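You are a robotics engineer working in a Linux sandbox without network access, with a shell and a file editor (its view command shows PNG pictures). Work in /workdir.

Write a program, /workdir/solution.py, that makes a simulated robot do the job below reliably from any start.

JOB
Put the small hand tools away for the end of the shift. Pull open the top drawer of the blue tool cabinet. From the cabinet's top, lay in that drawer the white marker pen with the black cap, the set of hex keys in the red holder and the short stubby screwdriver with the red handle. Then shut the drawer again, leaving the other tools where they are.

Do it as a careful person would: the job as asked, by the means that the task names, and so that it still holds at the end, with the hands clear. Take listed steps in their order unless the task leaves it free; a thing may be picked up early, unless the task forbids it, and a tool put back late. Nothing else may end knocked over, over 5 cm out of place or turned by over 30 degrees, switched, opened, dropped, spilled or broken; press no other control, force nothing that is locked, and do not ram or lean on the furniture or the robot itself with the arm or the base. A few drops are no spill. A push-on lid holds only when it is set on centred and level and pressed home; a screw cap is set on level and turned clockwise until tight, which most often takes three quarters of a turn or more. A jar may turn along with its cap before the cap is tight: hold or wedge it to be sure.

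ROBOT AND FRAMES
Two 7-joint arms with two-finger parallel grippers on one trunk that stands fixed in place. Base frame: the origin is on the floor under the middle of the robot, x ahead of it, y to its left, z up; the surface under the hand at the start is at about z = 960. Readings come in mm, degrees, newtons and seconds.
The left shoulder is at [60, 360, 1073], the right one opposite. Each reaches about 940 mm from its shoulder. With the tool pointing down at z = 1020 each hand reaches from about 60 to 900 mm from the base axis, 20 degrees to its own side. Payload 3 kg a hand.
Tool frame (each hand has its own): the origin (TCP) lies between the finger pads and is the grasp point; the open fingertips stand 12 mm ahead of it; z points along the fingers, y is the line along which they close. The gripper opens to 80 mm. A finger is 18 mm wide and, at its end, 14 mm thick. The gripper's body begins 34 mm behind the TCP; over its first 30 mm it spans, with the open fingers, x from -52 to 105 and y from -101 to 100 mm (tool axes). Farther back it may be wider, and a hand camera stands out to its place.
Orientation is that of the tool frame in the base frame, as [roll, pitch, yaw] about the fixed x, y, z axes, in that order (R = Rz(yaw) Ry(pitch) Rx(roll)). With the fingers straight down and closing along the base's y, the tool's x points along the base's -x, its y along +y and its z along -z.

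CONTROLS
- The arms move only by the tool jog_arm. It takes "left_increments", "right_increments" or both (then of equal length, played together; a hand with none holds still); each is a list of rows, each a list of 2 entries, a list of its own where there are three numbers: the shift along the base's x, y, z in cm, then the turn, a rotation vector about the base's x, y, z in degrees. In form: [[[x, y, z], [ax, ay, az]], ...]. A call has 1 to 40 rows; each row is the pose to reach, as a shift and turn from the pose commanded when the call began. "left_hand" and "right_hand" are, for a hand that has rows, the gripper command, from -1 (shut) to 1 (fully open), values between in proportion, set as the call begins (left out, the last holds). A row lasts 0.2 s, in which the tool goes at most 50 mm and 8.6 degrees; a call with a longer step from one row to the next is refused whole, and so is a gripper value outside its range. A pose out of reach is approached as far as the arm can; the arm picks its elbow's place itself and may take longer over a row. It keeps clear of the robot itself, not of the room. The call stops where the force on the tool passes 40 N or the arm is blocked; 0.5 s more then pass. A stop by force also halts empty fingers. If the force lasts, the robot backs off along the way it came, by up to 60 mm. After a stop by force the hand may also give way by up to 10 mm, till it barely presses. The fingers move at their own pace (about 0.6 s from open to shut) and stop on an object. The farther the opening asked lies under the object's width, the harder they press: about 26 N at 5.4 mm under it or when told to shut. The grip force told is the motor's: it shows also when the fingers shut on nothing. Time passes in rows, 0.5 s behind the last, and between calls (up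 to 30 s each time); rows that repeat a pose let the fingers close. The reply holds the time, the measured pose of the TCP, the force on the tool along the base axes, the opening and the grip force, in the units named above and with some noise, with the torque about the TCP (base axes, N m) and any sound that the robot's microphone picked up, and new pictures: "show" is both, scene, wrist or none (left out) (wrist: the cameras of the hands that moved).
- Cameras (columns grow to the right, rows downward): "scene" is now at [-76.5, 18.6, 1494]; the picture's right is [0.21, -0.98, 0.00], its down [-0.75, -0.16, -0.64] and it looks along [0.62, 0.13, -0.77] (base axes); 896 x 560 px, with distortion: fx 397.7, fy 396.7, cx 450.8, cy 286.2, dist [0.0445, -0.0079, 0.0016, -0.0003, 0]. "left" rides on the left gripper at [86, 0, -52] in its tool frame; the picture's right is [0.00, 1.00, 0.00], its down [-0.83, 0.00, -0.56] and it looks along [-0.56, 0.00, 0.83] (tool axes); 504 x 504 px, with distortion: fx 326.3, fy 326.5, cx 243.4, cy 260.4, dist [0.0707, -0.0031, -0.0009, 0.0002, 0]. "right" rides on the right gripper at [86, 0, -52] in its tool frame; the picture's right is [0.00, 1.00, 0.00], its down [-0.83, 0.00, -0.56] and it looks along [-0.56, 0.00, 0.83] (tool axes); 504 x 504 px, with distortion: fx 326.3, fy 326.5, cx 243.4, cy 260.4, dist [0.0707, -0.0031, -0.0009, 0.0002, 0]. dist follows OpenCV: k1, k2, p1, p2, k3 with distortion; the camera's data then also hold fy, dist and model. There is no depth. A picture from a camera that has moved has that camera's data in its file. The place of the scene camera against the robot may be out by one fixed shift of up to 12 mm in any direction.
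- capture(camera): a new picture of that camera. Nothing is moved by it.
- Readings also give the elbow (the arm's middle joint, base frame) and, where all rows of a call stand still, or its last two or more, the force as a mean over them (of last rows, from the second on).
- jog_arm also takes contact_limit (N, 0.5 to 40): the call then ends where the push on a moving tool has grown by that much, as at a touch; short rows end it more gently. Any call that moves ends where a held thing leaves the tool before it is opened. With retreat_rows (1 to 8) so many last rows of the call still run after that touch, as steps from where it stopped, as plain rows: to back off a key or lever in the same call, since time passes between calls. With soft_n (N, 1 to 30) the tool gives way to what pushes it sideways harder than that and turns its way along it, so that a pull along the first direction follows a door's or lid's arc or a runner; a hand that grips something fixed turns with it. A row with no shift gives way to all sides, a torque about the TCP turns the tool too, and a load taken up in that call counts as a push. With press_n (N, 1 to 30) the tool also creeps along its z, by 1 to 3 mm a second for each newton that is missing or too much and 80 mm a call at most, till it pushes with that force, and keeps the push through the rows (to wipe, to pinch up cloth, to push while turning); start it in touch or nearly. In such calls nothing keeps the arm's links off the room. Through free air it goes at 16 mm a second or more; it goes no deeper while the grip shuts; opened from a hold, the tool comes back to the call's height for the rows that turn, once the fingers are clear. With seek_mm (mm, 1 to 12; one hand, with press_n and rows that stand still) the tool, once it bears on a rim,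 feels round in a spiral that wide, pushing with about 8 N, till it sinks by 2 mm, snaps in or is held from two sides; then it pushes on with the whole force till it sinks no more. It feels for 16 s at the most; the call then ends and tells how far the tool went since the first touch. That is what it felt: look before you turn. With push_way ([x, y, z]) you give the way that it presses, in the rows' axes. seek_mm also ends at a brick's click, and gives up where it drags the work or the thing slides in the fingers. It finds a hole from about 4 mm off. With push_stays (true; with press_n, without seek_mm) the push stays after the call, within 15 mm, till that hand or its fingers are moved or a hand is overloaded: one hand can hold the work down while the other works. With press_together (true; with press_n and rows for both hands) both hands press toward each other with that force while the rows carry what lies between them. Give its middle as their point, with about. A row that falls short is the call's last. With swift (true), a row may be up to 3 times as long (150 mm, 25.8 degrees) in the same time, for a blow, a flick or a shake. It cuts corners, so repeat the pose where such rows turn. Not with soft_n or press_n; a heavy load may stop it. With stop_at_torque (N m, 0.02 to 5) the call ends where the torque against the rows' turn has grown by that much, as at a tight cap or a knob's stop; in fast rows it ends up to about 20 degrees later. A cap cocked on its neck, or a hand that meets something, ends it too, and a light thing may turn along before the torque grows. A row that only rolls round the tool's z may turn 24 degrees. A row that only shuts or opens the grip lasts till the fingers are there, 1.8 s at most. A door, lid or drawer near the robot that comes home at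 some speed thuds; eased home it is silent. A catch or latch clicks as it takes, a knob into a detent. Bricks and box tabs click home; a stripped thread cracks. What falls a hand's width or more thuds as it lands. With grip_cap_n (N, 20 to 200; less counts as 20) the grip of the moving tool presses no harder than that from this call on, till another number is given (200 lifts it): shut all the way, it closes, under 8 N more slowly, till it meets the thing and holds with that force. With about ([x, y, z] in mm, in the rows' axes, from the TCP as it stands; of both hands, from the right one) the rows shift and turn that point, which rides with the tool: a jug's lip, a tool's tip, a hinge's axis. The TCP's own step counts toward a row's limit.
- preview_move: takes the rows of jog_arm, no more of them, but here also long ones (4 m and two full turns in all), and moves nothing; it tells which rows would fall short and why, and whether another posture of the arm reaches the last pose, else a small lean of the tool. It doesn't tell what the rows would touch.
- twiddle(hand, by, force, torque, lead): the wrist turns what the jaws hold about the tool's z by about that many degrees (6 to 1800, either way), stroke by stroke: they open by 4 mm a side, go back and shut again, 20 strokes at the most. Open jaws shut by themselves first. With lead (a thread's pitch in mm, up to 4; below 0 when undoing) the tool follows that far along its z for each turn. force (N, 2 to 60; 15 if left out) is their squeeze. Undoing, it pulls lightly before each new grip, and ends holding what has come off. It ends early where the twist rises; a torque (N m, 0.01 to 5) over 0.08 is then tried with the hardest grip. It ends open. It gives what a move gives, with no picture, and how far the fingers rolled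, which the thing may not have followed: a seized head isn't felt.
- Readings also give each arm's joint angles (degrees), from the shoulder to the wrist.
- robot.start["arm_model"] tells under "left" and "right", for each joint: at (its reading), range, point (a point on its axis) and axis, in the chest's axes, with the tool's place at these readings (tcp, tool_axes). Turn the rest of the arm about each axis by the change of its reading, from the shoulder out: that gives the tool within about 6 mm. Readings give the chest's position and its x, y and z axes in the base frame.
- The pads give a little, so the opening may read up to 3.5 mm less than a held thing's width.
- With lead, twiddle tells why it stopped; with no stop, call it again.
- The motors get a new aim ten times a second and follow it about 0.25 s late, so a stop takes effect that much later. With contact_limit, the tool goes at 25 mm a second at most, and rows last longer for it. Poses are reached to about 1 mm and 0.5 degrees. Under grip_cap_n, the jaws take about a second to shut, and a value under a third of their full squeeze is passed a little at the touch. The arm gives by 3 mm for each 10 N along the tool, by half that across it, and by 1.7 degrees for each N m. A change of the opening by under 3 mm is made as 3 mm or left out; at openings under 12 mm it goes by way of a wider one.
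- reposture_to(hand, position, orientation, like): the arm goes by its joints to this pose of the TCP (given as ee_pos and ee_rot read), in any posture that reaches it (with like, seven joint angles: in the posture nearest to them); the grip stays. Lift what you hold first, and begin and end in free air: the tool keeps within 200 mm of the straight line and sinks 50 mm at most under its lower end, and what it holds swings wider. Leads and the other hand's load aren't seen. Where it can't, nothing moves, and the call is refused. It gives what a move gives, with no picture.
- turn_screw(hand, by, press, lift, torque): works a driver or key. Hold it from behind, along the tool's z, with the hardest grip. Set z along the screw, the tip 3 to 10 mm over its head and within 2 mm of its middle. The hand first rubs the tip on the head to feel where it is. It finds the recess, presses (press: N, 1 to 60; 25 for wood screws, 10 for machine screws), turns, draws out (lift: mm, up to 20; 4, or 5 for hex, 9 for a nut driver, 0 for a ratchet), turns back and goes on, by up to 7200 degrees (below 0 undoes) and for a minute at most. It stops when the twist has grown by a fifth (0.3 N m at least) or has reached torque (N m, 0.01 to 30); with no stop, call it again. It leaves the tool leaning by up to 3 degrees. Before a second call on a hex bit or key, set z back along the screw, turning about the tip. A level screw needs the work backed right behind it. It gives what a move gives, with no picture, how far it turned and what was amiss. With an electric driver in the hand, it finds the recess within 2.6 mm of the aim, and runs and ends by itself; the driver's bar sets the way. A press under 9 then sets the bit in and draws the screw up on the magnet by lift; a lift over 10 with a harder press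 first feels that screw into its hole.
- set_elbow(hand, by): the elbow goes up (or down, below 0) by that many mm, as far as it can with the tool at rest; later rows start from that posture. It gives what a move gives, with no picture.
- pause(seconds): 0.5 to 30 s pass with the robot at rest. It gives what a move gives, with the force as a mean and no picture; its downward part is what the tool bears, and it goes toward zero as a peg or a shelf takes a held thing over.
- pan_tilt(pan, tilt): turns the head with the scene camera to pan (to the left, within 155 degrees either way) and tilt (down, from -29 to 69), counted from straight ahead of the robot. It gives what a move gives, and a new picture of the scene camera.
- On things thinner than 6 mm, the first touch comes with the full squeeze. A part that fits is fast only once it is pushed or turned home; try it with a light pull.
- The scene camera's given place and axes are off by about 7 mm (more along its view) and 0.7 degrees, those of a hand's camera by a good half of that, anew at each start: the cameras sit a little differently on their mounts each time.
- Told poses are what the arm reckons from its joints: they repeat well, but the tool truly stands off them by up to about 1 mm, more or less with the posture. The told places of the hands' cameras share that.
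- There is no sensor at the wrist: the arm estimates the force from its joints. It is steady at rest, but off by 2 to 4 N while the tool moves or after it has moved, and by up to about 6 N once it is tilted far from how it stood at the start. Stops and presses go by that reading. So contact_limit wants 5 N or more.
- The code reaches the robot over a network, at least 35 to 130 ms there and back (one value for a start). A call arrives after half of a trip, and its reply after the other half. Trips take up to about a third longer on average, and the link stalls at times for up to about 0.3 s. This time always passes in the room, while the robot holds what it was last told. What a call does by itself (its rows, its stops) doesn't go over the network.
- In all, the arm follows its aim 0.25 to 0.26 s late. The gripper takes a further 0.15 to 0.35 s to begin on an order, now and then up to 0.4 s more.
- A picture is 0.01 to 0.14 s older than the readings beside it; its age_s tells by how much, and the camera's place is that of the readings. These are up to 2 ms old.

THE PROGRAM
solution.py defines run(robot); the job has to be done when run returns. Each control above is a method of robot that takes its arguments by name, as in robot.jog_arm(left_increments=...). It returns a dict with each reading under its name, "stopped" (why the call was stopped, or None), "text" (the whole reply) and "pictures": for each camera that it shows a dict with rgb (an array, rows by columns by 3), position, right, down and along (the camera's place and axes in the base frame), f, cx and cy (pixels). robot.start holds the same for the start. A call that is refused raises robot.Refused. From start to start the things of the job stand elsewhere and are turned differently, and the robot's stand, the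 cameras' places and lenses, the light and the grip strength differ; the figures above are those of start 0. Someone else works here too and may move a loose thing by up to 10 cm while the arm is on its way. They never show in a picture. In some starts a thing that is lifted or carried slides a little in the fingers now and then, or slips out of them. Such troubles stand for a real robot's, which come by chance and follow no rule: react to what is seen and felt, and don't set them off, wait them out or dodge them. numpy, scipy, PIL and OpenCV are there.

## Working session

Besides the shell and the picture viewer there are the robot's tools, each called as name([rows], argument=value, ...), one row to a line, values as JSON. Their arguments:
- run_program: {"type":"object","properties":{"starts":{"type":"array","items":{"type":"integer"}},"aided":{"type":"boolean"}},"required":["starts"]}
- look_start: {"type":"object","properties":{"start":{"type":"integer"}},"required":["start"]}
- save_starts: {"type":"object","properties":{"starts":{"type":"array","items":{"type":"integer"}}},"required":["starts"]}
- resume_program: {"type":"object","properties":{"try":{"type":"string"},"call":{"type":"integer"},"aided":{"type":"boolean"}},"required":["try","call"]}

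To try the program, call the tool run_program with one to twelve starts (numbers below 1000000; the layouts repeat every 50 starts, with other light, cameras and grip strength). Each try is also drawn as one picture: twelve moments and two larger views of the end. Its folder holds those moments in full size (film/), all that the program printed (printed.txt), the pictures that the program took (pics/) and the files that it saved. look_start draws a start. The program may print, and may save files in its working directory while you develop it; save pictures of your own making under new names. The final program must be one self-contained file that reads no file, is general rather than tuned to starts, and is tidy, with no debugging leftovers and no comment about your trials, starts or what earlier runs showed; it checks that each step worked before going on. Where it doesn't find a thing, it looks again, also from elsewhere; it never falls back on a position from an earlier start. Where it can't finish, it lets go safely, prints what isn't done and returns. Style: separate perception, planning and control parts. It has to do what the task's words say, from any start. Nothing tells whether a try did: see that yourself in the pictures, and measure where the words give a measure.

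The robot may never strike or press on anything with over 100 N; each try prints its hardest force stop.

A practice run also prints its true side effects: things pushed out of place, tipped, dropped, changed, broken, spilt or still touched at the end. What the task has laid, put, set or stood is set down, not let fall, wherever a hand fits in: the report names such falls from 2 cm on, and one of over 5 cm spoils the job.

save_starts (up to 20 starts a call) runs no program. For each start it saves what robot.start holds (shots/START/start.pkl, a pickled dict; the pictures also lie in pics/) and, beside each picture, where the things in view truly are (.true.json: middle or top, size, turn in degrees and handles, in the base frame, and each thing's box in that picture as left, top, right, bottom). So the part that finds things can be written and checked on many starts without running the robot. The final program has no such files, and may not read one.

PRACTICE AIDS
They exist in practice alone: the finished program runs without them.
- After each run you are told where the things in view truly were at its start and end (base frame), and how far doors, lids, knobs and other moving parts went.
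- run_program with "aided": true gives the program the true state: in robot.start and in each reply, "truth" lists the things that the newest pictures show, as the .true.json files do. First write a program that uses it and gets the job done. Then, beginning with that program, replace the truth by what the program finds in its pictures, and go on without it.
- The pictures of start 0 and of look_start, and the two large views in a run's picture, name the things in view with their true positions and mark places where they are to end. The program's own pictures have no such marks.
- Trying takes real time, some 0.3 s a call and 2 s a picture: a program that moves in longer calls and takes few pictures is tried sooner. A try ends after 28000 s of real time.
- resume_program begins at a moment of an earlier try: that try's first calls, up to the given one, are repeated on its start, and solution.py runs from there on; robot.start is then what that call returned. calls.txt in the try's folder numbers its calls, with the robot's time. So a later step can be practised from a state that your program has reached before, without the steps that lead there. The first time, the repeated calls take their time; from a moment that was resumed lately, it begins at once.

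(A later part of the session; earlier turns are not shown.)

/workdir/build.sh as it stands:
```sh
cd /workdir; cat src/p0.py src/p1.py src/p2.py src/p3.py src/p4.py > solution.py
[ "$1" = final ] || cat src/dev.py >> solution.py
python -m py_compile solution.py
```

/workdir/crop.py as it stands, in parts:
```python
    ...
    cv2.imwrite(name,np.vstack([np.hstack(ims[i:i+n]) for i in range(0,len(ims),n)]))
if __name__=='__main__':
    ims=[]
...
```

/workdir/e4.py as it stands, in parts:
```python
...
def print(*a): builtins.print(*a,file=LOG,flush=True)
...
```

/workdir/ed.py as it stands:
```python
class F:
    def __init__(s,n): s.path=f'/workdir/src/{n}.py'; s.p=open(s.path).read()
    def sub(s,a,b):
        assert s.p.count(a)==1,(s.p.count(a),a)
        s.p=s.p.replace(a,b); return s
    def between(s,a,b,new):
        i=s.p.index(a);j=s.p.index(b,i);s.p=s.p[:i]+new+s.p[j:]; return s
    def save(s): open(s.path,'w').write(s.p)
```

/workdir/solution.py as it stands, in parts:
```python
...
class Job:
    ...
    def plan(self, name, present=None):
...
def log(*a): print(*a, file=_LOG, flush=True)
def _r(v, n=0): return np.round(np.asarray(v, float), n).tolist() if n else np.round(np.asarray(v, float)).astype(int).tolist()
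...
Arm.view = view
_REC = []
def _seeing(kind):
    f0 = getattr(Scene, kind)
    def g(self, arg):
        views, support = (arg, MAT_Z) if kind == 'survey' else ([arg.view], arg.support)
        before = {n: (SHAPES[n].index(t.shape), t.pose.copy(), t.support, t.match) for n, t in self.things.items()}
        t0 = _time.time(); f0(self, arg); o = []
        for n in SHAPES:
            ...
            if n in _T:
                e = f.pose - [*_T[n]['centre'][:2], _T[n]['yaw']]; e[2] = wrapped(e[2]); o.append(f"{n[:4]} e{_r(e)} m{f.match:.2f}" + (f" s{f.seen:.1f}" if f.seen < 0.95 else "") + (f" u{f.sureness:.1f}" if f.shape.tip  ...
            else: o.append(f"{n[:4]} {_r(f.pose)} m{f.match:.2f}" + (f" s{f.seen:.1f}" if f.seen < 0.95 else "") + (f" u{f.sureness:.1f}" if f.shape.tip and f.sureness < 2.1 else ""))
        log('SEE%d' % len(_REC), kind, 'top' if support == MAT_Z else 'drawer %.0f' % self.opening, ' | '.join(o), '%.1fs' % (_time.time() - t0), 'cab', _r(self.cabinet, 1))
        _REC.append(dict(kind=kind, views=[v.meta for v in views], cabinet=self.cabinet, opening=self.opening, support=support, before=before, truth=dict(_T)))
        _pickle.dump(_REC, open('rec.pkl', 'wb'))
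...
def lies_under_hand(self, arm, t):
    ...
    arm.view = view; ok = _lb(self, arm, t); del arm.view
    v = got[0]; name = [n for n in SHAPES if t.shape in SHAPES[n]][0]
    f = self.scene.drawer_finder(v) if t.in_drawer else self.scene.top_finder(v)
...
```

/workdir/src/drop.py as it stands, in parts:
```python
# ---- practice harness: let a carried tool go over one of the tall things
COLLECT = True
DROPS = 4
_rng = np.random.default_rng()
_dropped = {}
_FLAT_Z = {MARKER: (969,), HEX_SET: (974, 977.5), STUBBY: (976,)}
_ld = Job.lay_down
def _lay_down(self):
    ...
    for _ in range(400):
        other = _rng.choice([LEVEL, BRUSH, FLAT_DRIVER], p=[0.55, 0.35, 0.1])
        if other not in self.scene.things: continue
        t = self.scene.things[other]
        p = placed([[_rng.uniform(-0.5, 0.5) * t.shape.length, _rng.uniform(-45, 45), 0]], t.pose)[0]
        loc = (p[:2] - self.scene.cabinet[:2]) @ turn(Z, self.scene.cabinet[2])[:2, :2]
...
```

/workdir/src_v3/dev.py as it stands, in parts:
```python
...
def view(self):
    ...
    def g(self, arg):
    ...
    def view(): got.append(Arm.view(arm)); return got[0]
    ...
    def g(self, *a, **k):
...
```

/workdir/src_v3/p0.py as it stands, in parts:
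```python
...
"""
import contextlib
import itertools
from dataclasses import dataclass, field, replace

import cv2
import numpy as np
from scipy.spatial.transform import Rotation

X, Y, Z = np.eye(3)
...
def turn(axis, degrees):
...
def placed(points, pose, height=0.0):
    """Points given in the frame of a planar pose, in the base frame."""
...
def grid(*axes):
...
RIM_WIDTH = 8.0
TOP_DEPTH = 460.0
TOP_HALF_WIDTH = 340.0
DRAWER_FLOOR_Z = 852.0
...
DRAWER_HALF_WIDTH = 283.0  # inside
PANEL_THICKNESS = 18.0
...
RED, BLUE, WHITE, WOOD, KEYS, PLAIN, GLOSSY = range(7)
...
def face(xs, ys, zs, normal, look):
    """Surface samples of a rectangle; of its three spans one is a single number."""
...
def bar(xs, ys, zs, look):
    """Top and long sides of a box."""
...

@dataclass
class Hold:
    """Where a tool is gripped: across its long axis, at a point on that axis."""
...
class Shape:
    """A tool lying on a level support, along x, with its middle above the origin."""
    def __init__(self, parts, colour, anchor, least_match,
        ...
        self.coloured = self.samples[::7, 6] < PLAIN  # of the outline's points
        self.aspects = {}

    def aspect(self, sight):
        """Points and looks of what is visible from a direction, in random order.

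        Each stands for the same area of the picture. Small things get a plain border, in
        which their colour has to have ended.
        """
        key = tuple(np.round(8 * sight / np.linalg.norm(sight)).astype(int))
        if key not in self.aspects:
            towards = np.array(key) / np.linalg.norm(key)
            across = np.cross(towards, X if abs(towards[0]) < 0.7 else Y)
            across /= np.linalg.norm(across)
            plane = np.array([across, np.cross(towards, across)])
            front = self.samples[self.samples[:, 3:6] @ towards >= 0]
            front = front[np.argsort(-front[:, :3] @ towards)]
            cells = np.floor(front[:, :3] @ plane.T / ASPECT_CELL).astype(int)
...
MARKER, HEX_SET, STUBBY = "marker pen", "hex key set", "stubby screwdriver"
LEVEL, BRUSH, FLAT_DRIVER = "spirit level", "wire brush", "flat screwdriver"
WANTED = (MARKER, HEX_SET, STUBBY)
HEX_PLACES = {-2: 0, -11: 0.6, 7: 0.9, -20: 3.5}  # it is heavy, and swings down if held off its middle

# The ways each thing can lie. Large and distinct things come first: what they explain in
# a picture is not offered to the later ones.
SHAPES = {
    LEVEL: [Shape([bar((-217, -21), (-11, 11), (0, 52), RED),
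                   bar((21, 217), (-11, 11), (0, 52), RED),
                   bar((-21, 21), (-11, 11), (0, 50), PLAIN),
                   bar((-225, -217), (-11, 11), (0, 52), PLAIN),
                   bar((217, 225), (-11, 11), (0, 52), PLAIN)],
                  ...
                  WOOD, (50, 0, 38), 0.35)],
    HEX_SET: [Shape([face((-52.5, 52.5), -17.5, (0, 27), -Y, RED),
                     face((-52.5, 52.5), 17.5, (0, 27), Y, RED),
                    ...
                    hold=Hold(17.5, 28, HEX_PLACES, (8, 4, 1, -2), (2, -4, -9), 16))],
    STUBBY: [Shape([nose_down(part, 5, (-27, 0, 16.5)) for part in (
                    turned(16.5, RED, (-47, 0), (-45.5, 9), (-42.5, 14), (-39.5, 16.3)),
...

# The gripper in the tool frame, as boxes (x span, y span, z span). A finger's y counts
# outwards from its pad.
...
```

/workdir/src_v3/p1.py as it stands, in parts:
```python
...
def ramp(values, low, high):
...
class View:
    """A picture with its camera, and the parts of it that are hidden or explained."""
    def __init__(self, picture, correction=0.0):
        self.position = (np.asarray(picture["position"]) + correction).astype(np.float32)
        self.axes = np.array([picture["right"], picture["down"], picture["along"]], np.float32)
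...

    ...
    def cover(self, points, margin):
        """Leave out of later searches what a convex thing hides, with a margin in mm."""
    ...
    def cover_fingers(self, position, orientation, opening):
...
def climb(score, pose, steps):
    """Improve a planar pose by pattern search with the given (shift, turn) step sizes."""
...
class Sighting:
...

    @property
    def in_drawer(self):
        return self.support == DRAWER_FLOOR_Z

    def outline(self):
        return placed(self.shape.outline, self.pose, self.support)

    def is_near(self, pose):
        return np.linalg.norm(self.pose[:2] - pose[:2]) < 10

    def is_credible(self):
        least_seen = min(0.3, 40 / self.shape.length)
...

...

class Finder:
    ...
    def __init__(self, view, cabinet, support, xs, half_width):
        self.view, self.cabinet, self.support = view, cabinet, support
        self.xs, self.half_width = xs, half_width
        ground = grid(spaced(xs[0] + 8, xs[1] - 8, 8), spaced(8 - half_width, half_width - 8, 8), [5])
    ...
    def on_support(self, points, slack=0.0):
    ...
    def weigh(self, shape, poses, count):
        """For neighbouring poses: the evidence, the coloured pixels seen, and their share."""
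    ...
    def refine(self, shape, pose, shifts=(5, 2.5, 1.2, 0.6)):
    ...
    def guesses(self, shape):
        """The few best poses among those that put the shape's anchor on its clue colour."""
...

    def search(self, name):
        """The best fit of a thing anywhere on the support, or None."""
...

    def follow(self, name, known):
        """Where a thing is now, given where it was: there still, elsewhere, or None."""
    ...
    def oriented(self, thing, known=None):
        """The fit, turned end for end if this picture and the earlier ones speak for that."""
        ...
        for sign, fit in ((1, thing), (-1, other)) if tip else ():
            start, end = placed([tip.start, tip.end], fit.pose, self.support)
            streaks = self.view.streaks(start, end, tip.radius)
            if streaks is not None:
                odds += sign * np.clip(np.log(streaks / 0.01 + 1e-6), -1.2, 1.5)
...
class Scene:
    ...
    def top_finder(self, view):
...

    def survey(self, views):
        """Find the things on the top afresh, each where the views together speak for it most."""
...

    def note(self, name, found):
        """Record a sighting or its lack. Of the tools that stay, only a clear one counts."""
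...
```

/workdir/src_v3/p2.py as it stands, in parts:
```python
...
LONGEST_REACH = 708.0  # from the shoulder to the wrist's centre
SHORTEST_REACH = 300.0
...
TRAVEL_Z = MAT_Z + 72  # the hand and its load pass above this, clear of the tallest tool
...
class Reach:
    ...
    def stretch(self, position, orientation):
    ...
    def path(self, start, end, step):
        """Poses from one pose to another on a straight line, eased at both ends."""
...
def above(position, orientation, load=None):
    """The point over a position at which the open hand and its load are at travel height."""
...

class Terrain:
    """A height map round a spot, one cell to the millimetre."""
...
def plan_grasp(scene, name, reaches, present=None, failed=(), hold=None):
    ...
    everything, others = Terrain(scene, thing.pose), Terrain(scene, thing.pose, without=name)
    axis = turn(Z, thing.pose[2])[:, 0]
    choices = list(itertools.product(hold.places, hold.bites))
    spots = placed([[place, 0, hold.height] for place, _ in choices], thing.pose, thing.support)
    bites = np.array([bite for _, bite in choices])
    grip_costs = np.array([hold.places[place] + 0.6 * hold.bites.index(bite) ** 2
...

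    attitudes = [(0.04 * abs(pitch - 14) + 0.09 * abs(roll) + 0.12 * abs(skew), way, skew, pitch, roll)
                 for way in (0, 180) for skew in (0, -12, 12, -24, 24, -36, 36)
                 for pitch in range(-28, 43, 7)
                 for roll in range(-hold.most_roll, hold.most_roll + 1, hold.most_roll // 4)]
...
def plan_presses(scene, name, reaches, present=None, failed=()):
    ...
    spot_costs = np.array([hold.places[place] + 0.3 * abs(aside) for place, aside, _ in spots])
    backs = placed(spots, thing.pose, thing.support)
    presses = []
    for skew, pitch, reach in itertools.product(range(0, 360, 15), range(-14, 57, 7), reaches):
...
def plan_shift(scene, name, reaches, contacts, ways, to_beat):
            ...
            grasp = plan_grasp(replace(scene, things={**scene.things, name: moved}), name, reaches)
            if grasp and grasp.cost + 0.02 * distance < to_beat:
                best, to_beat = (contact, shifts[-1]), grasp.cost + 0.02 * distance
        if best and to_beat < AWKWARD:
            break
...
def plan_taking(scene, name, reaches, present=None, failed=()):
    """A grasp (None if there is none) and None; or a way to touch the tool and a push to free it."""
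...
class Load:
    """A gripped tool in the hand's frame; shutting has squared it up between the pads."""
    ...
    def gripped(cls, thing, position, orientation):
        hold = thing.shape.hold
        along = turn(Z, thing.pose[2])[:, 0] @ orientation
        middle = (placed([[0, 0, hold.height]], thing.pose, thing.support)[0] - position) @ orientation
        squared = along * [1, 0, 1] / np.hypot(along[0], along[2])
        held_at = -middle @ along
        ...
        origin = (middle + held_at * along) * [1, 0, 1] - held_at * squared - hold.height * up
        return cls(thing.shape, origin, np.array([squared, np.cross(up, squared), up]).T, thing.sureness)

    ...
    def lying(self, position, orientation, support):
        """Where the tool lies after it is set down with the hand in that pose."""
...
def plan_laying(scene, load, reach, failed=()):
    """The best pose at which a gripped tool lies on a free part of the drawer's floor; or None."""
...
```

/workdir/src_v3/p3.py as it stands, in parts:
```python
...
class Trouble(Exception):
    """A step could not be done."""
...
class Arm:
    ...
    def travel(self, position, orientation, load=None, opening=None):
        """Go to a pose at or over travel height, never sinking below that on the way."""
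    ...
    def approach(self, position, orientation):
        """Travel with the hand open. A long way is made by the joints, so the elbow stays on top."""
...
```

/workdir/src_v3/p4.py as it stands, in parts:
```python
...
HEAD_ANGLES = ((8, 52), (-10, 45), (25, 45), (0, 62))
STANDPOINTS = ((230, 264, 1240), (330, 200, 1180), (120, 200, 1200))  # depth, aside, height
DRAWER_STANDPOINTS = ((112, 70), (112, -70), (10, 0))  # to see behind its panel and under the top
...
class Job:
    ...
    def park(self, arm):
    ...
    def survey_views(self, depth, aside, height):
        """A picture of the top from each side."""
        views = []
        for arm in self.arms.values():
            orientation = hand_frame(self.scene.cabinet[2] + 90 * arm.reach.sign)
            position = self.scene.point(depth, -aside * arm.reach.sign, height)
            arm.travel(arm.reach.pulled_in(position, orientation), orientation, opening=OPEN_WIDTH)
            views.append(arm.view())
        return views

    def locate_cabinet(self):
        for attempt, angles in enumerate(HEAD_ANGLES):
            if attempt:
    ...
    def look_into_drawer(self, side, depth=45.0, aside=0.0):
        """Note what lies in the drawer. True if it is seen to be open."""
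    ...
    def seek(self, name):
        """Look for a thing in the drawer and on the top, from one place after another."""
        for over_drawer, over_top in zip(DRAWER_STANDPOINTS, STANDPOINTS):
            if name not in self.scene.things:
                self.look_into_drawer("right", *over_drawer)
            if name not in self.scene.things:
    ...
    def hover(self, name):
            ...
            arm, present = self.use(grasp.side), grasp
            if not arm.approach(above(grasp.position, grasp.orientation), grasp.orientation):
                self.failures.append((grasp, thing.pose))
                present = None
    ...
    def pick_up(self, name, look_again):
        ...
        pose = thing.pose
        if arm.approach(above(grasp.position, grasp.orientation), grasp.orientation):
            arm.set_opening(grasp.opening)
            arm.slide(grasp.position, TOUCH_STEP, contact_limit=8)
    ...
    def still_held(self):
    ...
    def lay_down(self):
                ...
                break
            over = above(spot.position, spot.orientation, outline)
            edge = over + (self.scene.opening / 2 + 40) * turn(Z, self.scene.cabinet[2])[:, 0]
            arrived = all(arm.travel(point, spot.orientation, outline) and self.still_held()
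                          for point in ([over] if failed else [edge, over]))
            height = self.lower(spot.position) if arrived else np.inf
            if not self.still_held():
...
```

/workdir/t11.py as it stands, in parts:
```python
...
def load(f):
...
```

View /workdir/v/a.png

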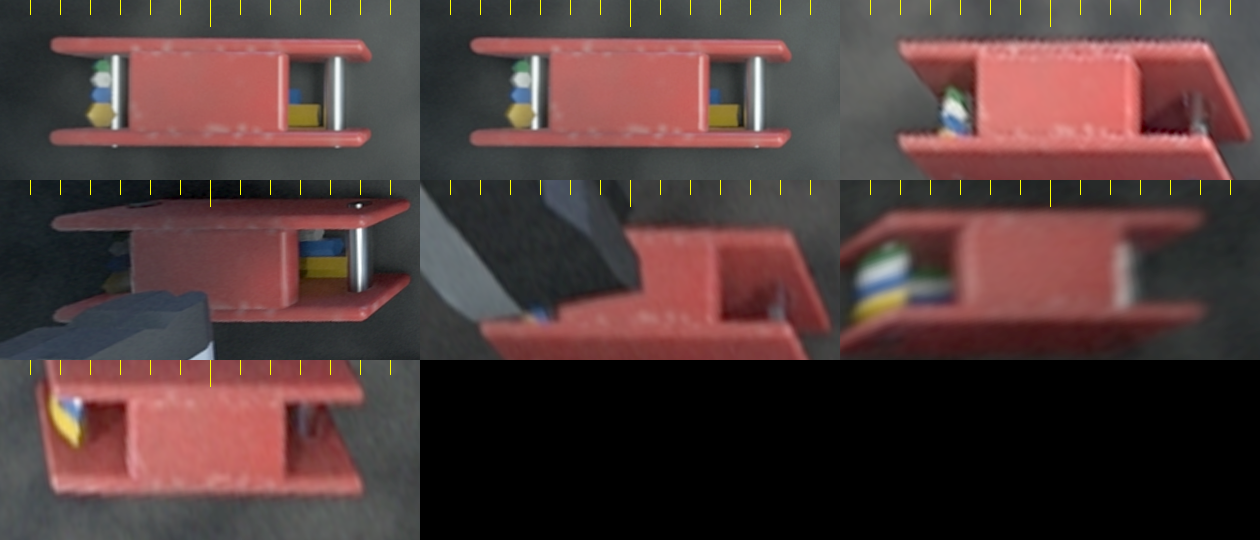

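```bash
cd /workdir && python - <<'E'
from ed import F
f=F('p0')
f.sub("import contextlib\n","import contextlib\nimport copy\n")
f.sub("import numpy as np\nfrom scipy.spatial.transform","import numpy as np\nfrom scipy.spatial import cKDTree\nfrom scipy.spatial.transform")
f.sub('''        self.aspects = {}

    def aspect(self, sight):''','''        self.aspects = {}
        self.flat, self.tilt, self.lift = self, 0, 0.0  # it may be propped up

    def propped(self, tilt, base):
        """The same tool with its front end raised by an angle and its lowest point at a height."""
        other = copy.copy(self)
        other.tilt, other.pivot = tilt, None if tilt else self.pivot
        other.lift = base - other.posed(self.solid)[:, 2].min()
        other.solid, other.outline, other.anchor = map(other.posed, (self.solid, self.outline, self.anchor))
        return other

    def posed(self, points):
        """Points of the flat tool, where they are when it lies this way."""
        return np.asarray(points, float) @ turn(Y, self.tilt) + self.lift * Z

    def aspect(self, sight):''')
f.sub('''        key = tuple(np.round(8 * sight / np.linalg.norm(sight)).astype(int))
''','''        if self is not self.flat:
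            points, looks = self.flat.aspect(turn(Y, self.tilt) @ sight)
            return self.posed(points), looks
        key = tuple(np.round(8 * sight / np.linalg.norm(sight)).astype(int))
''')
f.sub('''HEX_PLACES = {-2: 0, -11: 0.6, 7: 0.9, -20: 3.5}  # it is heavy, and swings down if held off its middle
''','''HEX_PLACES = {-2: 0, -11: 0.6, 7: 0.9, -20: 3.5}  # it is heavy, and swings down if held off its middle
HEX_HOLD = Hold(14, 35, HEX_PLACES, (7, 4, 1, -2), (2, -3, -7), 16)
HEX_PLATES = [face((-52.5, 52.5), -17.5, (0, 27), -Y, RED), face((-52.5, 52.5), 17.5, (0, 27), Y, RED),
              face((-52.5, 52.5), (-17.5, -13), 27, Z, RED), face((-52.5, 52.5), (13, 17.5), 27, Z, RED)]
''')
f.between("    HEX_SET: [Shape(","    STUBBY: [",'''    HEX_SET: [Shape([*HEX_PLATES,  # keys up
                     face((-41, 31), (-11, -4), 24, Z, KEYS),
                     face((-41, 23), (-4, 1.5), 24, Z, KEYS),
                     face((-41, 11), (1.5, 10), 24, Z, KEYS)],
                    RED, (-10, 0, 24), 0.3, clue=KEYS, pivot=0, hold=HEX_HOLD),
              Shape([*HEX_PLATES,  # keys down
                     face((-26, 26), (-13, 13), 27, Z, RED),
                     face((-52.5, 52.5), -13, (8, 27), Y, RED),
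                     face((-52.5, 52.5), 13, (8, 27), -Y, RED)],
                    RED, (0, 0, 27), 0.45, hold=HEX_HOLD),
              Shape([bar((-52.5, 52.5), (-14, 14), (0, 35), RED)],  # on its side
                    RED, (0, 0, 35), 0.45,
                    hold=Hold(17.5, 28, HEX_PLACES, (8, 4, 1, -2), (2, -4, -9), 16))],
''')
f.sub('''# The gripper in the tool frame''','''# A tool that has slipped from the hand may also lean on something, or lie on the brush or the level.
PROPS = [(tilt, 0) for tilt in (-66, -54, -42, -30, -18, 18, 30, 42, 54, 66)] + [(0, 40), (0, 52)]
PROPPED = {name: [shape.propped(tilt, base) for shape in SHAPES[name] for tilt, base in PROPS
                  if tilt >= 0 or shape.pivot is not None] for name in WANTED}

# The gripper in the tool frame''')
f.save()

f=F('p1')
f.sub('''    def outline(self):
        return placed(self.shape.outline, self.pose, self.support)
''','''    @property
    def axis(self):
        return turn(Z, self.pose[2]) @ turn(Y, -self.shape.tilt)[:, 0]

    def points(self, local):
        """Where points of the tool are."""
        return placed(self.shape.posed(local), self.pose, self.support)

    def outline(self):
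        return self.points(self.shape.flat.outline)
''')
f.between("    def search(self, name):","    def follow(",'''    def fits(self, shapes):
        """The best fit of each shape anywhere on the support, where there is a credible one."""
        for shape in shapes:
            fits = [self.refine(shape, pose) for pose in self.guesses(shape)]
            fits = [fit for fit in fits if fit.is_credible()
                    and self.on_support(fit.outline()[shape.coloured], RIM_WIDTH).mean() > 0.85]
            if fits:
                yield max(fits, key=lambda fit: fit.evidence)

    def search(self, name):
        return max(self.fits(SHAPES[name]), key=lambda fit: fit.evidence, default=None)

''')
f.sub('''            start, end = placed([tip.start, tip.end], fit.pose, self.support)
            streaks = self.view.streaks(start, end, tip.radius)
''','''            streaks = self.view.streaks(*fit.points([tip.start, tip.end]), tip.radius)
''')
f.between("    def survey(self, views):","    def note(",'''    def survey(self, views, lost=None):
        """Find the things on the top afresh, each where the views together speak for it most."""
        finders = [self.top_finder(view) for view in views]
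        for name in SHAPES:
            known = self.things.get(name)
            if known is not None and known.in_drawer:
                continue
            shapes = SHAPES[name] + (PROPPED[name] if name == lost else [])
            options = [agreed(finders, found) for finder in finders for found in finder.fits(shapes)]
            fits = max(options, default=[], key=lambda fits: self.merit(name, fits))
            found, own = None, {}
            for finder, fit in sorted(zip(finders, fits), key=lambda pair: pair[1].evidence):
                if fit.is_credible():
                    found = own[finder] = finder.oriented(fit, found)
            if self.note(name, found):
                for finder in finders:
                    finder.view.cover(own.get(finder, self.things[name]).outline(), 3)

    def merit(self, name, fits):
        """What speaks for a tool's fits to several views. A propped tool needs a prop."""
        evidence = sum(fit.evidence for fit in fits) + max(fit.evidence for fit in fits)
        if fits[0].shape is fits[0].shape.flat:
            return evidence
        gaps = (cKDTree(thing.outline()).query(fits[0].outline())[0].min()
                for other, thing in self.things.items() if other != name)
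        return 0.85 * evidence if min(gaps, default=np.inf) < 10 else -np.inf

''')
f.sub('''@dataclass
class Scene:''','''def agreed(finders, found):
    """A fit moved to suit all views, and then a little to suit each one's slightly displaced camera."""
    shape = found.shape
    pose = climb(lambda poses: sum(finder.weigh(shape, poses, 1500)[0] for finder in finders),
                 found.pose, [(shift, shift * 120 / shape.length) for shift in (2.5, 1.2)])
    return [finder.refine(shape, pose, (0.6,)) for finder in finders]


@dataclass
class Scene:''')
f.save()

f=F('p2')
f.sub('''    axis = turn(Z, thing.pose[2])[:, 0]
    choices = list(itertools.product(hold.places, hold.bites))
    spots = placed([[place, 0, hold.height] for place, _ in choices], thing.pose, thing.support)
''','''    axis = thing.axis
    choices = list(itertools.product(hold.places, hold.bites))
    spots = thing.points([[place, 0, hold.height] for place, _ in choices])
''')
f.sub('''    attitudes = [(0.04 * abs(pitch - 14) + 0.09 * abs(roll) + 0.12 * abs(skew), way, skew, pitch, roll)
                 for way in (0, 180) for skew in (0, -12, 12, -24, 24, -36, 36)
''','''    attitudes = [(0.04 * abs(pitch + tilt - 14) + 0.09 * abs(roll) + 0.12 * abs(skew),
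                  way, skew, pitch, roll)
                 for way, tilt in ((0, thing.shape.tilt), (180, -thing.shape.tilt))
                 for skew in (0, -12, 12, -24, 24, -36, 36)
''')
f.sub("    backs = placed(spots, thing.pose, thing.support)\n","    backs = thing.points(spots)\n")
f.sub('''        along = turn(Z, thing.pose[2])[:, 0] @ orientation
        middle = (placed([[0, 0, hold.height]], thing.pose, thing.support)[0] - position) @ orientation
''','''        along = thing.axis @ orientation
        middle = (thing.points([0, 0, hold.height]) - position) @ orientation
''')
f.sub("return cls(thing.shape, origin, np.array([squared, np.cross(up, squared), up]).T, thing.sureness)",
      "axes = np.array([squared, np.cross(up, squared), up]).T\n        return cls(thing.shape.flat, origin, axes, thing.sureness)")
f.save()
E
cat > reg.py <<'E'
# regression of the first survey on recorded views: python reg.py SRCDIR part parts
import sys,pickle,glob,time
S=sys.argv[1];exec(open(S+'/p0.py').read()+open(S+'/p1.py').read())
def mkview(m):
    v=View(m['picture']);v.position=m['position'];v.cover_fingers(*m['pose'],m['width']);return v
if __name__=='__main__':
    out={}
    fs=[f for f in sorted(glob.glob('runs/*/rec.pkl')) if int(f[5:8])>=int(sys.argv[4])]
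    for f in fs[int(sys.argv[2])::int(sys.argv[3])]:
        try: R=pickle.load(open(f,'rb'))
        except Exception: continue
        r=R[0]
        if r['kind']!='survey' or not r['truth']: continue
        sc=Scene(r['cabinet']);t0=time.time();sc.survey([mkview(m) for m in r['views']])
        for n in SHAPES:
            t=sc.things.get(n);T=r['truth'].get(n)
            if T: out[f,n]=None if t is None else (t.pose-[*T['centre'][:2],T['yaw']],t.match,SHAPES[n].index(t.shape),time.time()-t0)
    pickle.dump(out,open(f'v/reg_{S}_{sys.argv[2]}.pkl','wb'))
E
ls runs/*/rec.pkl | cut -c6-8 | uniq -c | tr '\n' ' '
(python reg.py src 0 1 20 & python reg.py src_v3 0 1 20; wait) 2>&1 | tail -5
cat > regsum.py <<'E'
import pickle,numpy as np,sys
for S in sys.argv[1:]:
    o=pickle.load(open(f'v/reg_{S}_0.pkl','rb'));print(S,'time',np.mean([v[3] for v in o.values() if v]).round(1))
    for n in sorted({k[1] for k in o}):
        V=[(k[0],v) for k,v in o.items() if k[1]==n];G=[(f,v) for f,v in V if v]
        e=np.array([np.hypot(*v[0][:2]) for f,v in G]);y=np.abs((np.array([v[0][2] for f,v in G])+180)%360-180)
        print(' ',n,len(V),'miss',len(V)-len(G),'err50/95',np.percentile(e,[50,95]).round(1),'flip',(y>90).sum(),'>12mm',(e>12).sum(),'>60',(e>60).sum(),'othershape',sum(v[2]>0 for f,v in G),'match',np.median([v[1] for f,v in G]).round(2))
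E
python regsum.py src_v3 src
```

```text
      1 010       1 012       1 013       1 014       1 015       4 017       6 019       8 020       8 021       8 022       8 023      12 024      10 025      12 026       6 028       5 029      12 030       1 031       4 033       8 035       4 037       4 045 src_v3 time 2.9
  flat screwdriver 110 miss 0 err50/95 [2.6 4.7] flip 0 >12mm 0 >60 0 othershape 0 match 0.81
  hex key set 110 miss 1 err50/95 [1.7 3.9] flip 2 >12mm 0 >60 0 othershape 0 match 0.86
  marker pen 110 miss 0 err50/95 [2.8 5.1] flip 1 >12mm 1 >60 1 othershape 0 match 0.75
  spirit level 110 miss 0 err50/95 [2.2 4.1] flip 109 >12mm 0 >60 0 othershape 0 match 0.93
  stubby screwdriver 110 miss 1 err50/95 [2.6 5.6] flip 0 >12mm 0 >60 0 othershape 0 match 0.74
  wire brush 110 miss 0 err50/95 [4.9 8.5] flip 1 >12mm 0 >60 0 othershape 0 match 0.85
src time 3.5
  flat screwdriver 110 miss 0 err50/95 [2.6 4.4] flip 0 >12mm 0 >60 0 othershape 0 match 0.81
  hex key set 110 miss 1 err50/95 [1.7 3.7] flip 11 >12mm 0 >60 0 othershape 0 match 0.86
  marker pen 110 miss 0 err50/95 [2.6 5.1] flip 1 >12mm 1 >60 1 othershape 0 match 0.75
  spirit level 110 miss 0 err50/95 [2.  3.5] flip 109 >12mm 0 >60 0 othershape 0 match 0.93
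  stubby screwdriver 110 miss 1 err50/95 [2.6 5.9] flip 0 >12mm 0 >60 0 othershape 0 match 0.73
  wire brush 110 miss 0 err50/95 [4.4 7.7] flip 1 >12mm 0 >60 0 othershape 0 match 0.85
```

```bash
cd /workdir && python - <<'E'
from ed import F
f=F('p1')
f.sub('''            fits = max(options, default=[], key=lambda fits: self.merit(name, fits))
            found, own = None, {}
''','''            best = max(options, default=[], key=lambda fits: self.merit(name, fits))
            fits = [finder.refine(fit.shape, fit.pose, (2.5, 1.2)) for finder, fit in zip(finders, best)]
            found, own = None, {}
''')
f.sub('''        self.view, self.cabinet, self.support = view, cabinet, support
''','''        self.view, self.cabinet, self.support = copy.deepcopy(view), cabinet, support
''')
f.save()

f=F('p2')
f.sub('''            if grasp and grasp.cost + 0.02 * distance < to_beat:
                best, to_beat = (contact, shifts[-1]), grasp.cost + 0.02 * distance
''','''            effort = distance * (0.08 if contact.is_press else 0.02)  # fingertips tend to slide off
            if grasp and grasp.cost + effort < to_beat:
                best, to_beat = (contact, shifts[-1]), grasp.cost + effort
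''')
f.p=f.p.rstrip('\n')+'''


def hazard(scene, points):
    """How bad it would be to lose a tool over each point: on another thing, or worse, on the floor."""
    local = (points[..., :2] - scene.cabinet[:2]) @ turn(Z, scene.cabinet[2])[:2, :2]
    x, y = local[..., 0], np.abs(local[..., 1])
    to_brink = np.minimum.reduce([TOP_DEPTH - x, x + scene.opening - PANEL_THICKNESS,
                                  np.where(x < 50, DRAWER_HALF_WIDTH, TOP_HALF_WIDTH) - y])
    hazards = 2 * ramp(to_brink, 80, 20)
    for thing in scene.things.values():
        if not thing.in_drawer:
            offsets = points[..., :2] - thing.pose[:2]
            axis = turn(Z, thing.pose[2])[:2, 0]
            along = np.clip(offsets @ axis, -thing.shape.length / 2, thing.shape.length / 2)
            hazards += ramp(np.linalg.norm(offsets - along[..., None] * axis, axis=-1), 90, 40)
    return hazards


def plan_route(scene, outline, reach, start, end):
    """Poses by which to carry a load to the end pose, keeping over free mat and the drawer if it can."""
    orientations = [orientation for _, orientation in reach.path(start, end, 10)]
    stops = []
    for point in placed(grid(np.arange(80 - scene.opening, 400, 40), np.arange(-240, 241, 40), [0]),
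                        scene.cabinet):
        gone, to_go = (np.linalg.norm((point - pose[0])[:2]) for pose in (start, end))
        orientation = orientations[int(gone / (gone + to_go) * (len(orientations) - 1))]
        position = above(point, orientation, outline)
        if SHORTEST_REACH + 40 < reach.stretch(position, orientation) < LONGEST_REACH - 15:
            stops.append((position, orientation))
    stops = [start, *stops, end]
    points = np.array([position * [1, 1, 0] for position, _ in stops])
    legs = np.linspace(points[:, None], points[None], 24)
    costs = (np.linalg.norm(legs[-1] - legs[0], axis=-1) * (1 + 8 * hazard(scene, legs).mean(axis=0))
             + 100 * (1 + 4 * hazard(scene, points)))
    _, before = dijkstra(costs, indices=0, return_predecessors=True)
    route = [len(stops) - 1]
    while before[route[0]] > 0:
        route.insert(0, before[route[0]])
    return [stops[index] for index in route]


'''
f.save()
F('p0').sub("from scipy.spatial import cKDTree\n","from scipy.sparse.csgraph import dijkstra\nfrom scipy.spatial import cKDTree\n").save()

f=F('p4')
f.sub("STANDPOINTS = ((230, 264, 1240), (330, 200, 1180), (120, 200, 1200))  # depth, aside, height",
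      "STANDPOINTS = ((230, 264, 1240), (110, 240, 1240), (330, 200, 1200))  # depth, aside, height")
f.between('''        for over_drawer, over_top in zip(DRAWER_STANDPOINTS, STANDPOINTS):''','''        if name not in self.scene.things:
            raise Trouble("it was not found")''','''        views = []
        for over_drawer, over_top in zip(DRAWER_STANDPOINTS, (STANDPOINTS[:2], STANDPOINTS[2:], ())):
            if name not in self.scene.things:
                self.look_into_drawer("right", *over_drawer)
            if name not in self.scene.things and over_top:
                self.park(self.arms["right"])
                for standpoint in over_top:
                    views += self.survey_views(*standpoint)
                self.scene.survey(views, lost=name)
''')
f.sub('''            if not arm.approach(above(grasp.position, grasp.orientation), grasp.orientation):
                self.failures''','''            if not arm.approach(over(thing, grasp), grasp.orientation):
                self.failures''')
f.sub('''        if arm.approach(above(grasp.position, grasp.orientation), grasp.orientation):
            arm.set_opening''','''        if arm.approach(over(thing, grasp), grasp.orientation):
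            arm.set_opening''')
f.sub('''            over = above(spot.position, spot.orientation, outline)
            edge = over + (self.scene.opening / 2 + 40) * turn(Z, self.scene.cabinet[2])[:, 0]
            arrived = all(arm.travel(point, spot.orientation, outline) and self.still_held()
                          for point in ([over] if failed else [edge, over]))
''','''            goal = above(spot.position, spot.orientation, outline), spot.orientation
            arrived = all(arm.travel(*pose, outline) and self.still_held()
                          for pose in plan_route(self.scene, outline, arm.reach, arm.aim, goal))
''')
f.save()
F('p2').sub('''class Terrain:''','''def over(thing, grasp):
    """The point from which to go down to a grasp; higher than usual if the tool stands up high."""
    return above(grasp.position, grasp.orientation) + max(thing.outline()[:, 2].max() + 20 - TRAVEL_Z, 0) * Z


class Terrain:''').save()
E
sed -n 1,25p w2.py | cut -c1-200
```

```text
exec(open('tg.py').read().split("if __name__")[0])
from scipy.spatial import cKDTree
def gaps(sc,n):
    P=placed(sc.things[n].shape.solid[::3],sc.things[n].pose)[:,:2];tr=cKDTree(P);o={}
    for m,t in sc.things.items():
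        if m!=n:o[m]=tr.query(t.outline()[:,:2])[0].min()
    L=P-sc.cabinet[:2]
    o['rim']=min(L[:,0].min()-8,452-L[:,0].max(),332-np.abs(L[:,1]).max())
    return o
if __name__=='__main__':
  for s in range(35):
    sc=scene_of(s);r=[]
    for n in WANTED:
        g=gaps(sc,n);m=min(g,key=g.get);r.append(f"{n[:4]} {g[m]:4.0f} {m[:4]:4} y{sc.things[n].pose[2]:5.0f}")
    print(s,sc.cabinet[:2],' | '.join(r),[np.r_[sc.things[n].pose[:2]-sc.cabinet[:2],sc.things[n].pose[2]].round().astype(int).tolist() for n in (LEVEL,)])
```

```bash
cd /workdir && sh build.sh && sed -n 1,14p tg.py | cut -c1-160 && cat > w11.py <<'E'
exec(open('tg.py').read().split("if __name__")[0])
ims=[];tot=np.zeros((2,3))
def expo(sc,pts):
    L=np.vstack([np.linspace(a,b,max(int(np.linalg.norm((b-a)[:2])/2),1)) for a,b in zip(pts,pts[1:])]);n=np.zeros(len(L),bool)
    for k in (LEVEL,BRUSH,FLAT_DRIVER):
        n|=cKDTree(sc.things[k].outline()[:,:2]).query(L[:,:2])[0]<40
    return np.array([2*len(L),2*n.sum(),len(pts)-1])
for s in range(int(sys.argv[1]),int(sys.argv[2])):
    try: sc=scene_of(s)
    except KeyError: continue
    im=np.zeros((260,250,3),np.uint8);px=lambda p:(int(125-(p[1]-sc.cabinet[1])/3),int(165-(p[0]-sc.cabinet[0])/3))
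    cv2.rectangle(im,px(sc.point(0,340,0)),px(sc.point(460,-340,0)),(200,100,0));cv2.rectangle(im,px(sc.point(0,283,0)),px(sc.point(18-sc.opening,-283,0)),(200,100,0))
    for t in sc.things.values():
        for p in t.outline()[::3]: im[px(p)[::-1]]=150
    for n,c in zip(WANTED,((255,255,255),(0,255,255),(0,0,255))):
        for i in range(3):
            t=sc.things[n];g,p=plan_taking(sc,n,RE)
            if p is None: break
            t.pose=t.pose+p
        sc.things.pop(n)
        if g is None or p is not None: continue
        re=[r for r in RE if r.side==g.side][0];ld=Load.gripped(t,g.position,g.orientation);sp=plan_laying(sc,ld,re);o=ld.outline()
        a=(above(g.position,g.orientation,o),g.orientation);b=(above(sp.position,sp.orientation,o),sp.orientation)
        t0=time.time();R=plan_route(sc,o,re,a,b);dt=time.time()-t0
        pts=[a[0]]+[r[0] for r in R]
        for u,v in zip(pts,pts[1:]): cv2.line(im,px(u),px(v),c)
        tot[1]+=expo(sc,pts);tot[0]+=expo(sc,[a[0],b[0]+[sc.opening/2+40,0,0],b[0]])
        sc.things[n]=ld.lying(sp.position,sp.orientation,DRAWER_FLOOR_Z)
    cv2.putText(im,str(s),(3,255),0,0.5,(0,255,0));ims.append(im)
print('length, over tall things, legs: old/new',(tot/len(ims)).round(1).tolist(),dt)
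while len(ims)%5: ims.append(ims[0]*0)
cv2.imwrite('v/a.png',np.vstack([np.hstack(ims[i:i+5]) for i in range(0,len(ims),5)]))
E
python w11.py 0 20
```

```text
import sys,time,types
exec(open('src/p0.py').read()+open('src/p1.py').read()+open('src/p2.py').read())
from tab import *
RE=[Reach('right',(60,-360,1073)),Reach('left',(60,360,1073))]
def scene_of(s):
    T=truth(s);c=T['top tool cabinet drawer']['centre']
    return Scene(cabinet=np.array([c[0]-130,c[1],0.]),opening=min(250,c[0]-163-150),things={n:Sighting(SHAPES[n][0],np.array([*T[n]['centre'][:2],T[n]['yaw']],f
def desc(g,t):
    if g is None:return 'NONE'
    M=turn(Z,-t.pose[2])@g.orientation@TOOL_DOWN.T
    p,r,y=Rotation.from_matrix(M).as_euler('yxz',degrees=True)
    return f"{g.side[0]} c{g.cost:.1f} p{p:.0f} r{r:.0f} k{(y+90)%180-90:.0f} o{(g.opening-t.shape.hold.width)/2:.0f}"
if __name__=='__main__':
  tm=0
length, over tall things, legs: old/new [[1374.9, 474.7, 6.0], [1436.0, 46.0, 5.9]] 0.05853104591369629
```

View /workdir/v/a.png

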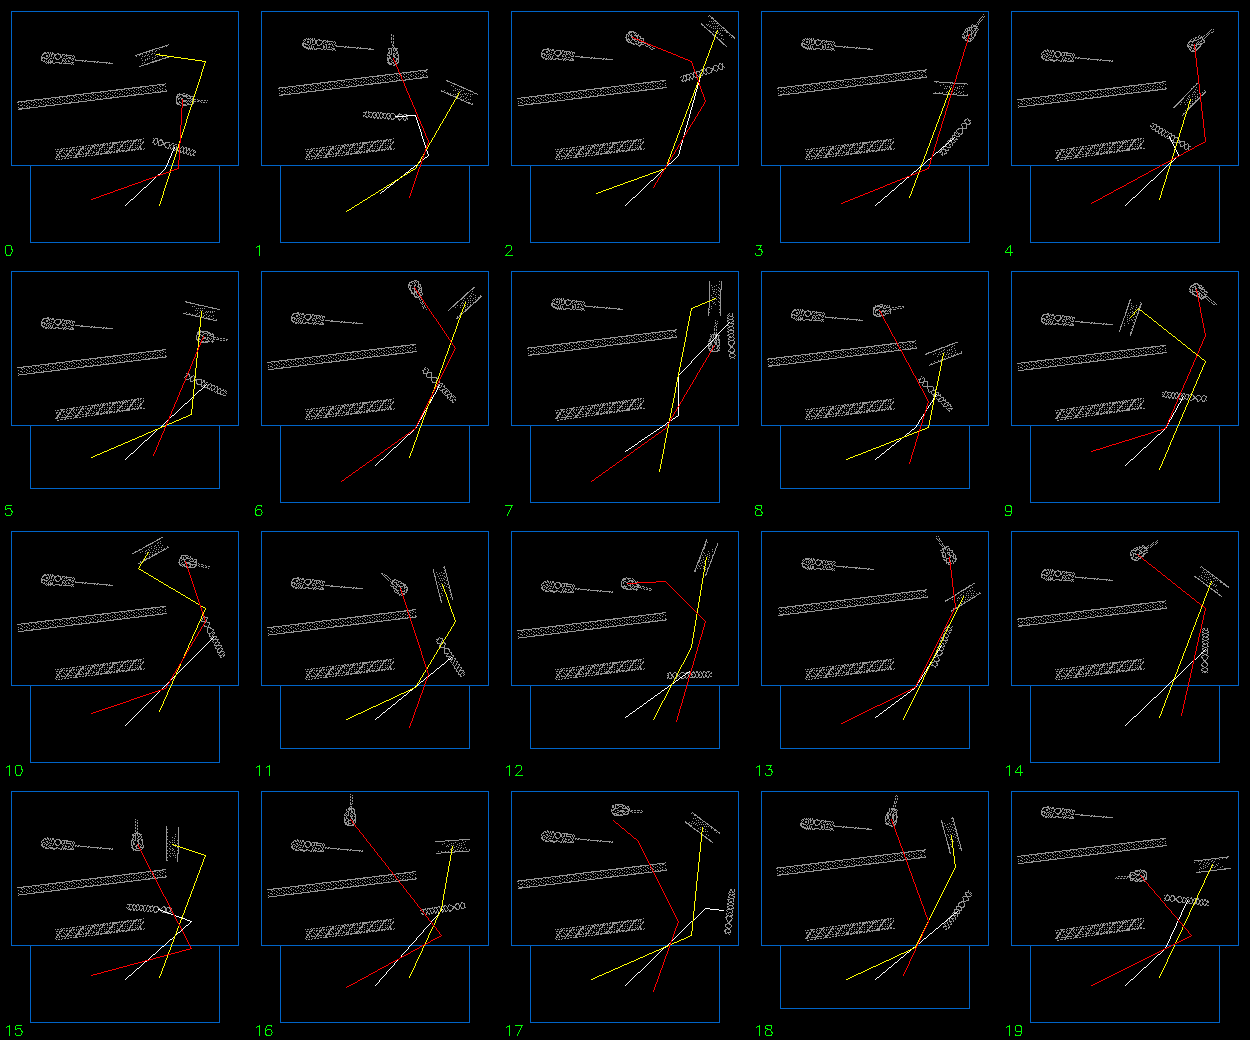

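```bash
cd /workdir && python - <<'E'
from ed import F
f=F('dev')
f.p=f.p.replace("SHAPES[n].index(t.shape)","_way(n, t.shape)")
f.sub("_REC = []","_REC = []\ndef _way(n, s): return SHAPES[n].index(s) if s is s.flat else 100 + PROPPED[n].index(s)\ndef _w(n, s): return '' if s is SHAPES[n][0] else ' W%d/%d/%d' % (SHAPES[n].index(s.flat), s.tilt, s.solid[:, 2].min())")
f.sub("def g(self, arg):","def g(self, arg, **k):").sub("f0(self, arg);","f0(self, arg, **k);")
f.sub('''o.append(f"{n[:4]} e{_r(e)} m{f.match:.2f}"''','''o.append(f"{n[:4]}{_w(n, f.shape)} e{_r(e)} m{f.match:.2f}"''')
f.sub("_REC.append(dict(kind=kind, views","_REC.append(dict(kind=kind, lost=k.get('lost'), views")
f.sub("if t.shape in SHAPES[n]][0]","if t.shape.flat in SHAPES[n]][0]")
f.save()
f=F('drop')
f.sub("COLLECT = True\nDROPS = 4","COLLECT = False\nDROPS = 2")
f.sub("STUBBY: (976,)","STUBBY: (976, 973, 970)")
f.sub("_rng.uniform(-45, 45)","_rng.uniform(-32, 32)")
f.sub("p=[0.55, 0.35, 0.1]","p=[0.65, 0.3, 0.05]")
f.save()
E
cat > ds.sh <<'E'
for d in runs/$1_start*; do echo == $d; python - $d <<'P'
import sys,re
L=open(sys.argv[1]+'/log.txt').read().split('\n');name=None;o='';plan=''
for l in L:
    if l.startswith('PUT_AWAY'): name=l.split()[1][:4].ljust(4)
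    if l.startswith('DROP'):
        m=re.match(r'DROP (....) over (\w+).*\] (FLAT|ODD) (.*)',l);o+=f"\n{m[1]} {m[2][:4]} {m[3]} "+(re.sub(r'\.0','',m[4]).split(', [')[0].replace(' ','') )+':'
    elif l.startswith('SEE') and ' survey ' in l and o:
        m=re.search(re.escape(name)+r'[^|]*?(m[-0-9.]+|:-)',l);o+=' S('+(m[0][4:].replace(' ','') if m else '?')+' '+re.search(r'([0-9]+)\.[0-9]s cab',l)[1]+'s)'
    elif l.startswith('PLAN'): plan=l
    elif l.startswith('BOT') and o: o+=' '+('shift' if 'pushNone' not in plan else 'grip')+plan.split()[2][1:]+('' if 'True' in l else 'X')
    elif l.startswith('LOWER') and o: o+=' laid'+l.split()[1]
    elif l.startswith('FAULT'): o+=' '+l[:40]
print(o.strip())
P
done
E
sh build.sh && cat src/drop.py >> solution.py && python -m py_compile solution.py
```

```text
(no output)
```

run_program(starts=[2,18,29,11], aided=true)

```text
start 2: the program ran to its end; ended at 996 s after 347 calls; force stops 0; side effects: none; picture: runs/046_start2/film.png
truly, at the start (base frame, mm): top tool cabinet drawer middle [571.0, 50.0, 872.0], slid to 0.0 (shut 0.0, open 375.0); marker pen middle [718.0, -182.0, 969.0], turned -72.0 degrees; hex key set middle [842.0, -230.0, 974.0], turned -132.0 degrees; stubby screwdriver middle [810.0, 3.0, 976.0], turned -119.0 degrees; spirit level middle [657.0, 149.0, 986.0], turned -83.0 degrees; wire brush middle [488.0, 126.0, 980.0], turned -83.0 degrees; hex key middle [509.0, 348.0, 962.0], turned 7.0 degrees; flat screwdriver middle [766.0, 193.0, 975.0], turned -95.0 degrees
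truly, at the end (base frame, mm): top tool cabinet drawer middle [571.0, 50.0, 872.0], slid to -0.0 (shut 0.0, open 375.0); stubby screwdriver middle [578.0, -64.0, 862.0], turned -176.0 degrees; hex key middle [509.0, 348.0, 962.0], turned 7.0 degrees
truly, parts that move: top tool cabinet drawer slides from 0 (shut) to 375 (open) mm: 0 at the start, 0 to 246.8 on the way, -0 at the end; second tool cabinet drawer slides from 0 (shut) to 375 (open) mm: 0 at the start, 0 to 0 on the way, 0 at the end; third tool cabinet drawer slides from 0 (shut) to 375 (open) mm: 0 at the start, 0 to 0 on the way, 0 at the end; fourth tool cabinet drawer slides from 0 (shut) to 375 (open) mm: 0 at the start, 0 to 0 on the way, 0 at the end
The three tools are in the shut drawer.

start 18: the program ran to its end; ended at 899 s after 324 calls; force stops 0; side effects: none; picture: runs/046_start18/film.png
truly, at the start (base frame, mm): top tool cabinet drawer middle [521.0, 50.0, 872.0], slid to 0.0 (shut 0.0, open 375.0); marker pen middle [494.0, -198.0, 969.0], turned -34.0 degrees; hex key set middle [718.0, -180.0, 974.0], turned -165.0 degrees; stubby screwdriver middle [794.0, -5.0, 976.0], turned -14.0 degrees; spirit level middle [638.0, 121.0, 986.0], turned -83.0 degrees; wire brush middle [438.0, 126.0, 980.0], turned -82.0 degrees; flat screwdriver middle [747.0, 165.0, 975.0], turned -95.0 degrees; hex key middle [459.0, 348.0, 962.0], turned 7.0 degrees
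truly, at the end (base frame, mm): 
truly, parts that move: top tool cabinet drawer slides from 0 (shut) to 375 (open) mm: 0 at the start, 0 to 199.3 on the way, 199 at the end; second tool cabinet drawer slides from 0 (shut) to 375 (open) mm: 0 at the start, 0 to 0 on the way, 0 at the end; third tool cabinet drawer slides from 0 (shut) to 375 (open) mm: 0 at the start, 0 to 0 on the way, 0 at the end; fourth tool cabinet drawer slides from 0 (shut) to 375 (open) mm: 0 at the start, 0 to 0 on the way, 0 at the end
The three tools are in the shut drawer.

start 29: the program ran to its end; ended at 1056 s after 377 calls; force stops 1, the hardest at 40 N; side effects: none; picture: runs/046_start29/film.png
truly, at the start (base frame, mm): top tool cabinet drawer middle [571.0, 50.0, 872.0], slid to 0.0 (shut 0.0, open 375.0); marker pen middle [610.0, 23.0, 969.0], turned 65.0 degrees; hex key set middle [817.0, -205.0, 974.0], turned 74.0 degrees; stubby screwdriver middle [844.0, -14.0, 976.0], turned -117.0 degrees; wire brush middle [488.0, 126.0, 980.0], turned -82.0 degrees; hex key middle [509.0, 348.0, 962.0], turned 7.0 degrees; spirit level middle [711.0, 149.0, 986.0], turned -83.0 degrees; flat screwdriver middle [820.0, 193.0, 975.0], turned -95.0 degrees
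truly, at the end (base frame, mm): top tool cabinet drawer middle [571.0, 50.0, 872.0], slid to -0.0 (shut 0.0, open 375.0); marker pen middle [595.0, 52.0, 860.0], turned 0.0 degrees; hex key set middle [560.0, -34.0, 870.0], turned 0.0 degrees; stubby screwdriver middle [594.0, 153.0, 861.0], turned -1.0 degrees; hex key middle [509.0, 348.0, 962.0], turned 7.0 degrees
truly, parts that move: top tool cabinet drawer slides from 0 (shut) to 375 (open) mm: 0 at the start, 0 to 247 on the way, -0 at the end; second tool cabinet drawer slides from 0 (shut) to 375 (open) mm: 0 at the start, 0 to 0 on the way, 0 at the end; third tool cabinet drawer slides from 0 (shut) to 375 (open) mm: 0 at the start, 0 to 0 on the way, 0 at the end; fourth tool cabinet drawer slides from 0 (shut) to 375 (open) mm: 0 at the start, 0 to 0 on the way, 0 at the end
The three tools are in the shut drawer.

start 11: the program ran to its end; ended at 817 s after 307 calls; force stops 0; side effects: none; picture: runs/046_start11/film.png
truly, at the start (base frame, mm): top tool cabinet drawer middle [521.0, 50.0, 872.0], slid to 0.0 (shut 0.0, open 375.0); marker pen middle [475.0, -177.0, 969.0], turned 34.0 degrees; hex key set middle [691.0, -154.0, 974.0], turned -166.0 degrees; stubby screwdriver middle [697.0, -6.0, 976.0], turned 51.0 degrees; spirit level middle [579.0, 149.0, 986.0], turned -83.0 degrees; wire brush middle [438.0, 126.0, 980.0], turned -83.0 degrees; hex key middle [459.0, 348.0, 962.0], turned 7.0 degrees; flat screwdriver middle [689.0, 193.0, 975.0], turned -95.0 degrees
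truly, at the end (base frame, mm): top tool cabinet drawer middle [521.0, 50.0, 872.0], slid to -0.0 (shut 0.0, open 375.0); marker pen middle [501.0, -1.0, 862.0], turned -2.0 degrees; hex key set middle [492.0, -66.0, 866.0], turned -180.0 degrees; stubby screwdriver middle [502.0, 82.0, 866.0], turned -6.0 degrees; hex key middle [459.0, 348.0, 962.0], turned 7.0 degrees
truly, parts that move: top tool cabinet drawer slides from 0 (shut) to 375 (open) mm: 0 at the start, 0 to 195.3 on the way, -0 at the end; second tool cabinet drawer slides from 0 (shut) to 375 (open) mm: 0 at the start, 0 to 0 on the way, 0 at the end; third tool cabinet drawer slides from 0 (shut) to 375 (open) mm: 0 at the start, 0 to 0 on the way, 0 at the end; fourth tool cabinet drawer slides from 0 (shut) to 375 (open) mm: 0 at the start, 0 to 0 on the way, 0 at the end
The three tools are in the shut drawer.
```

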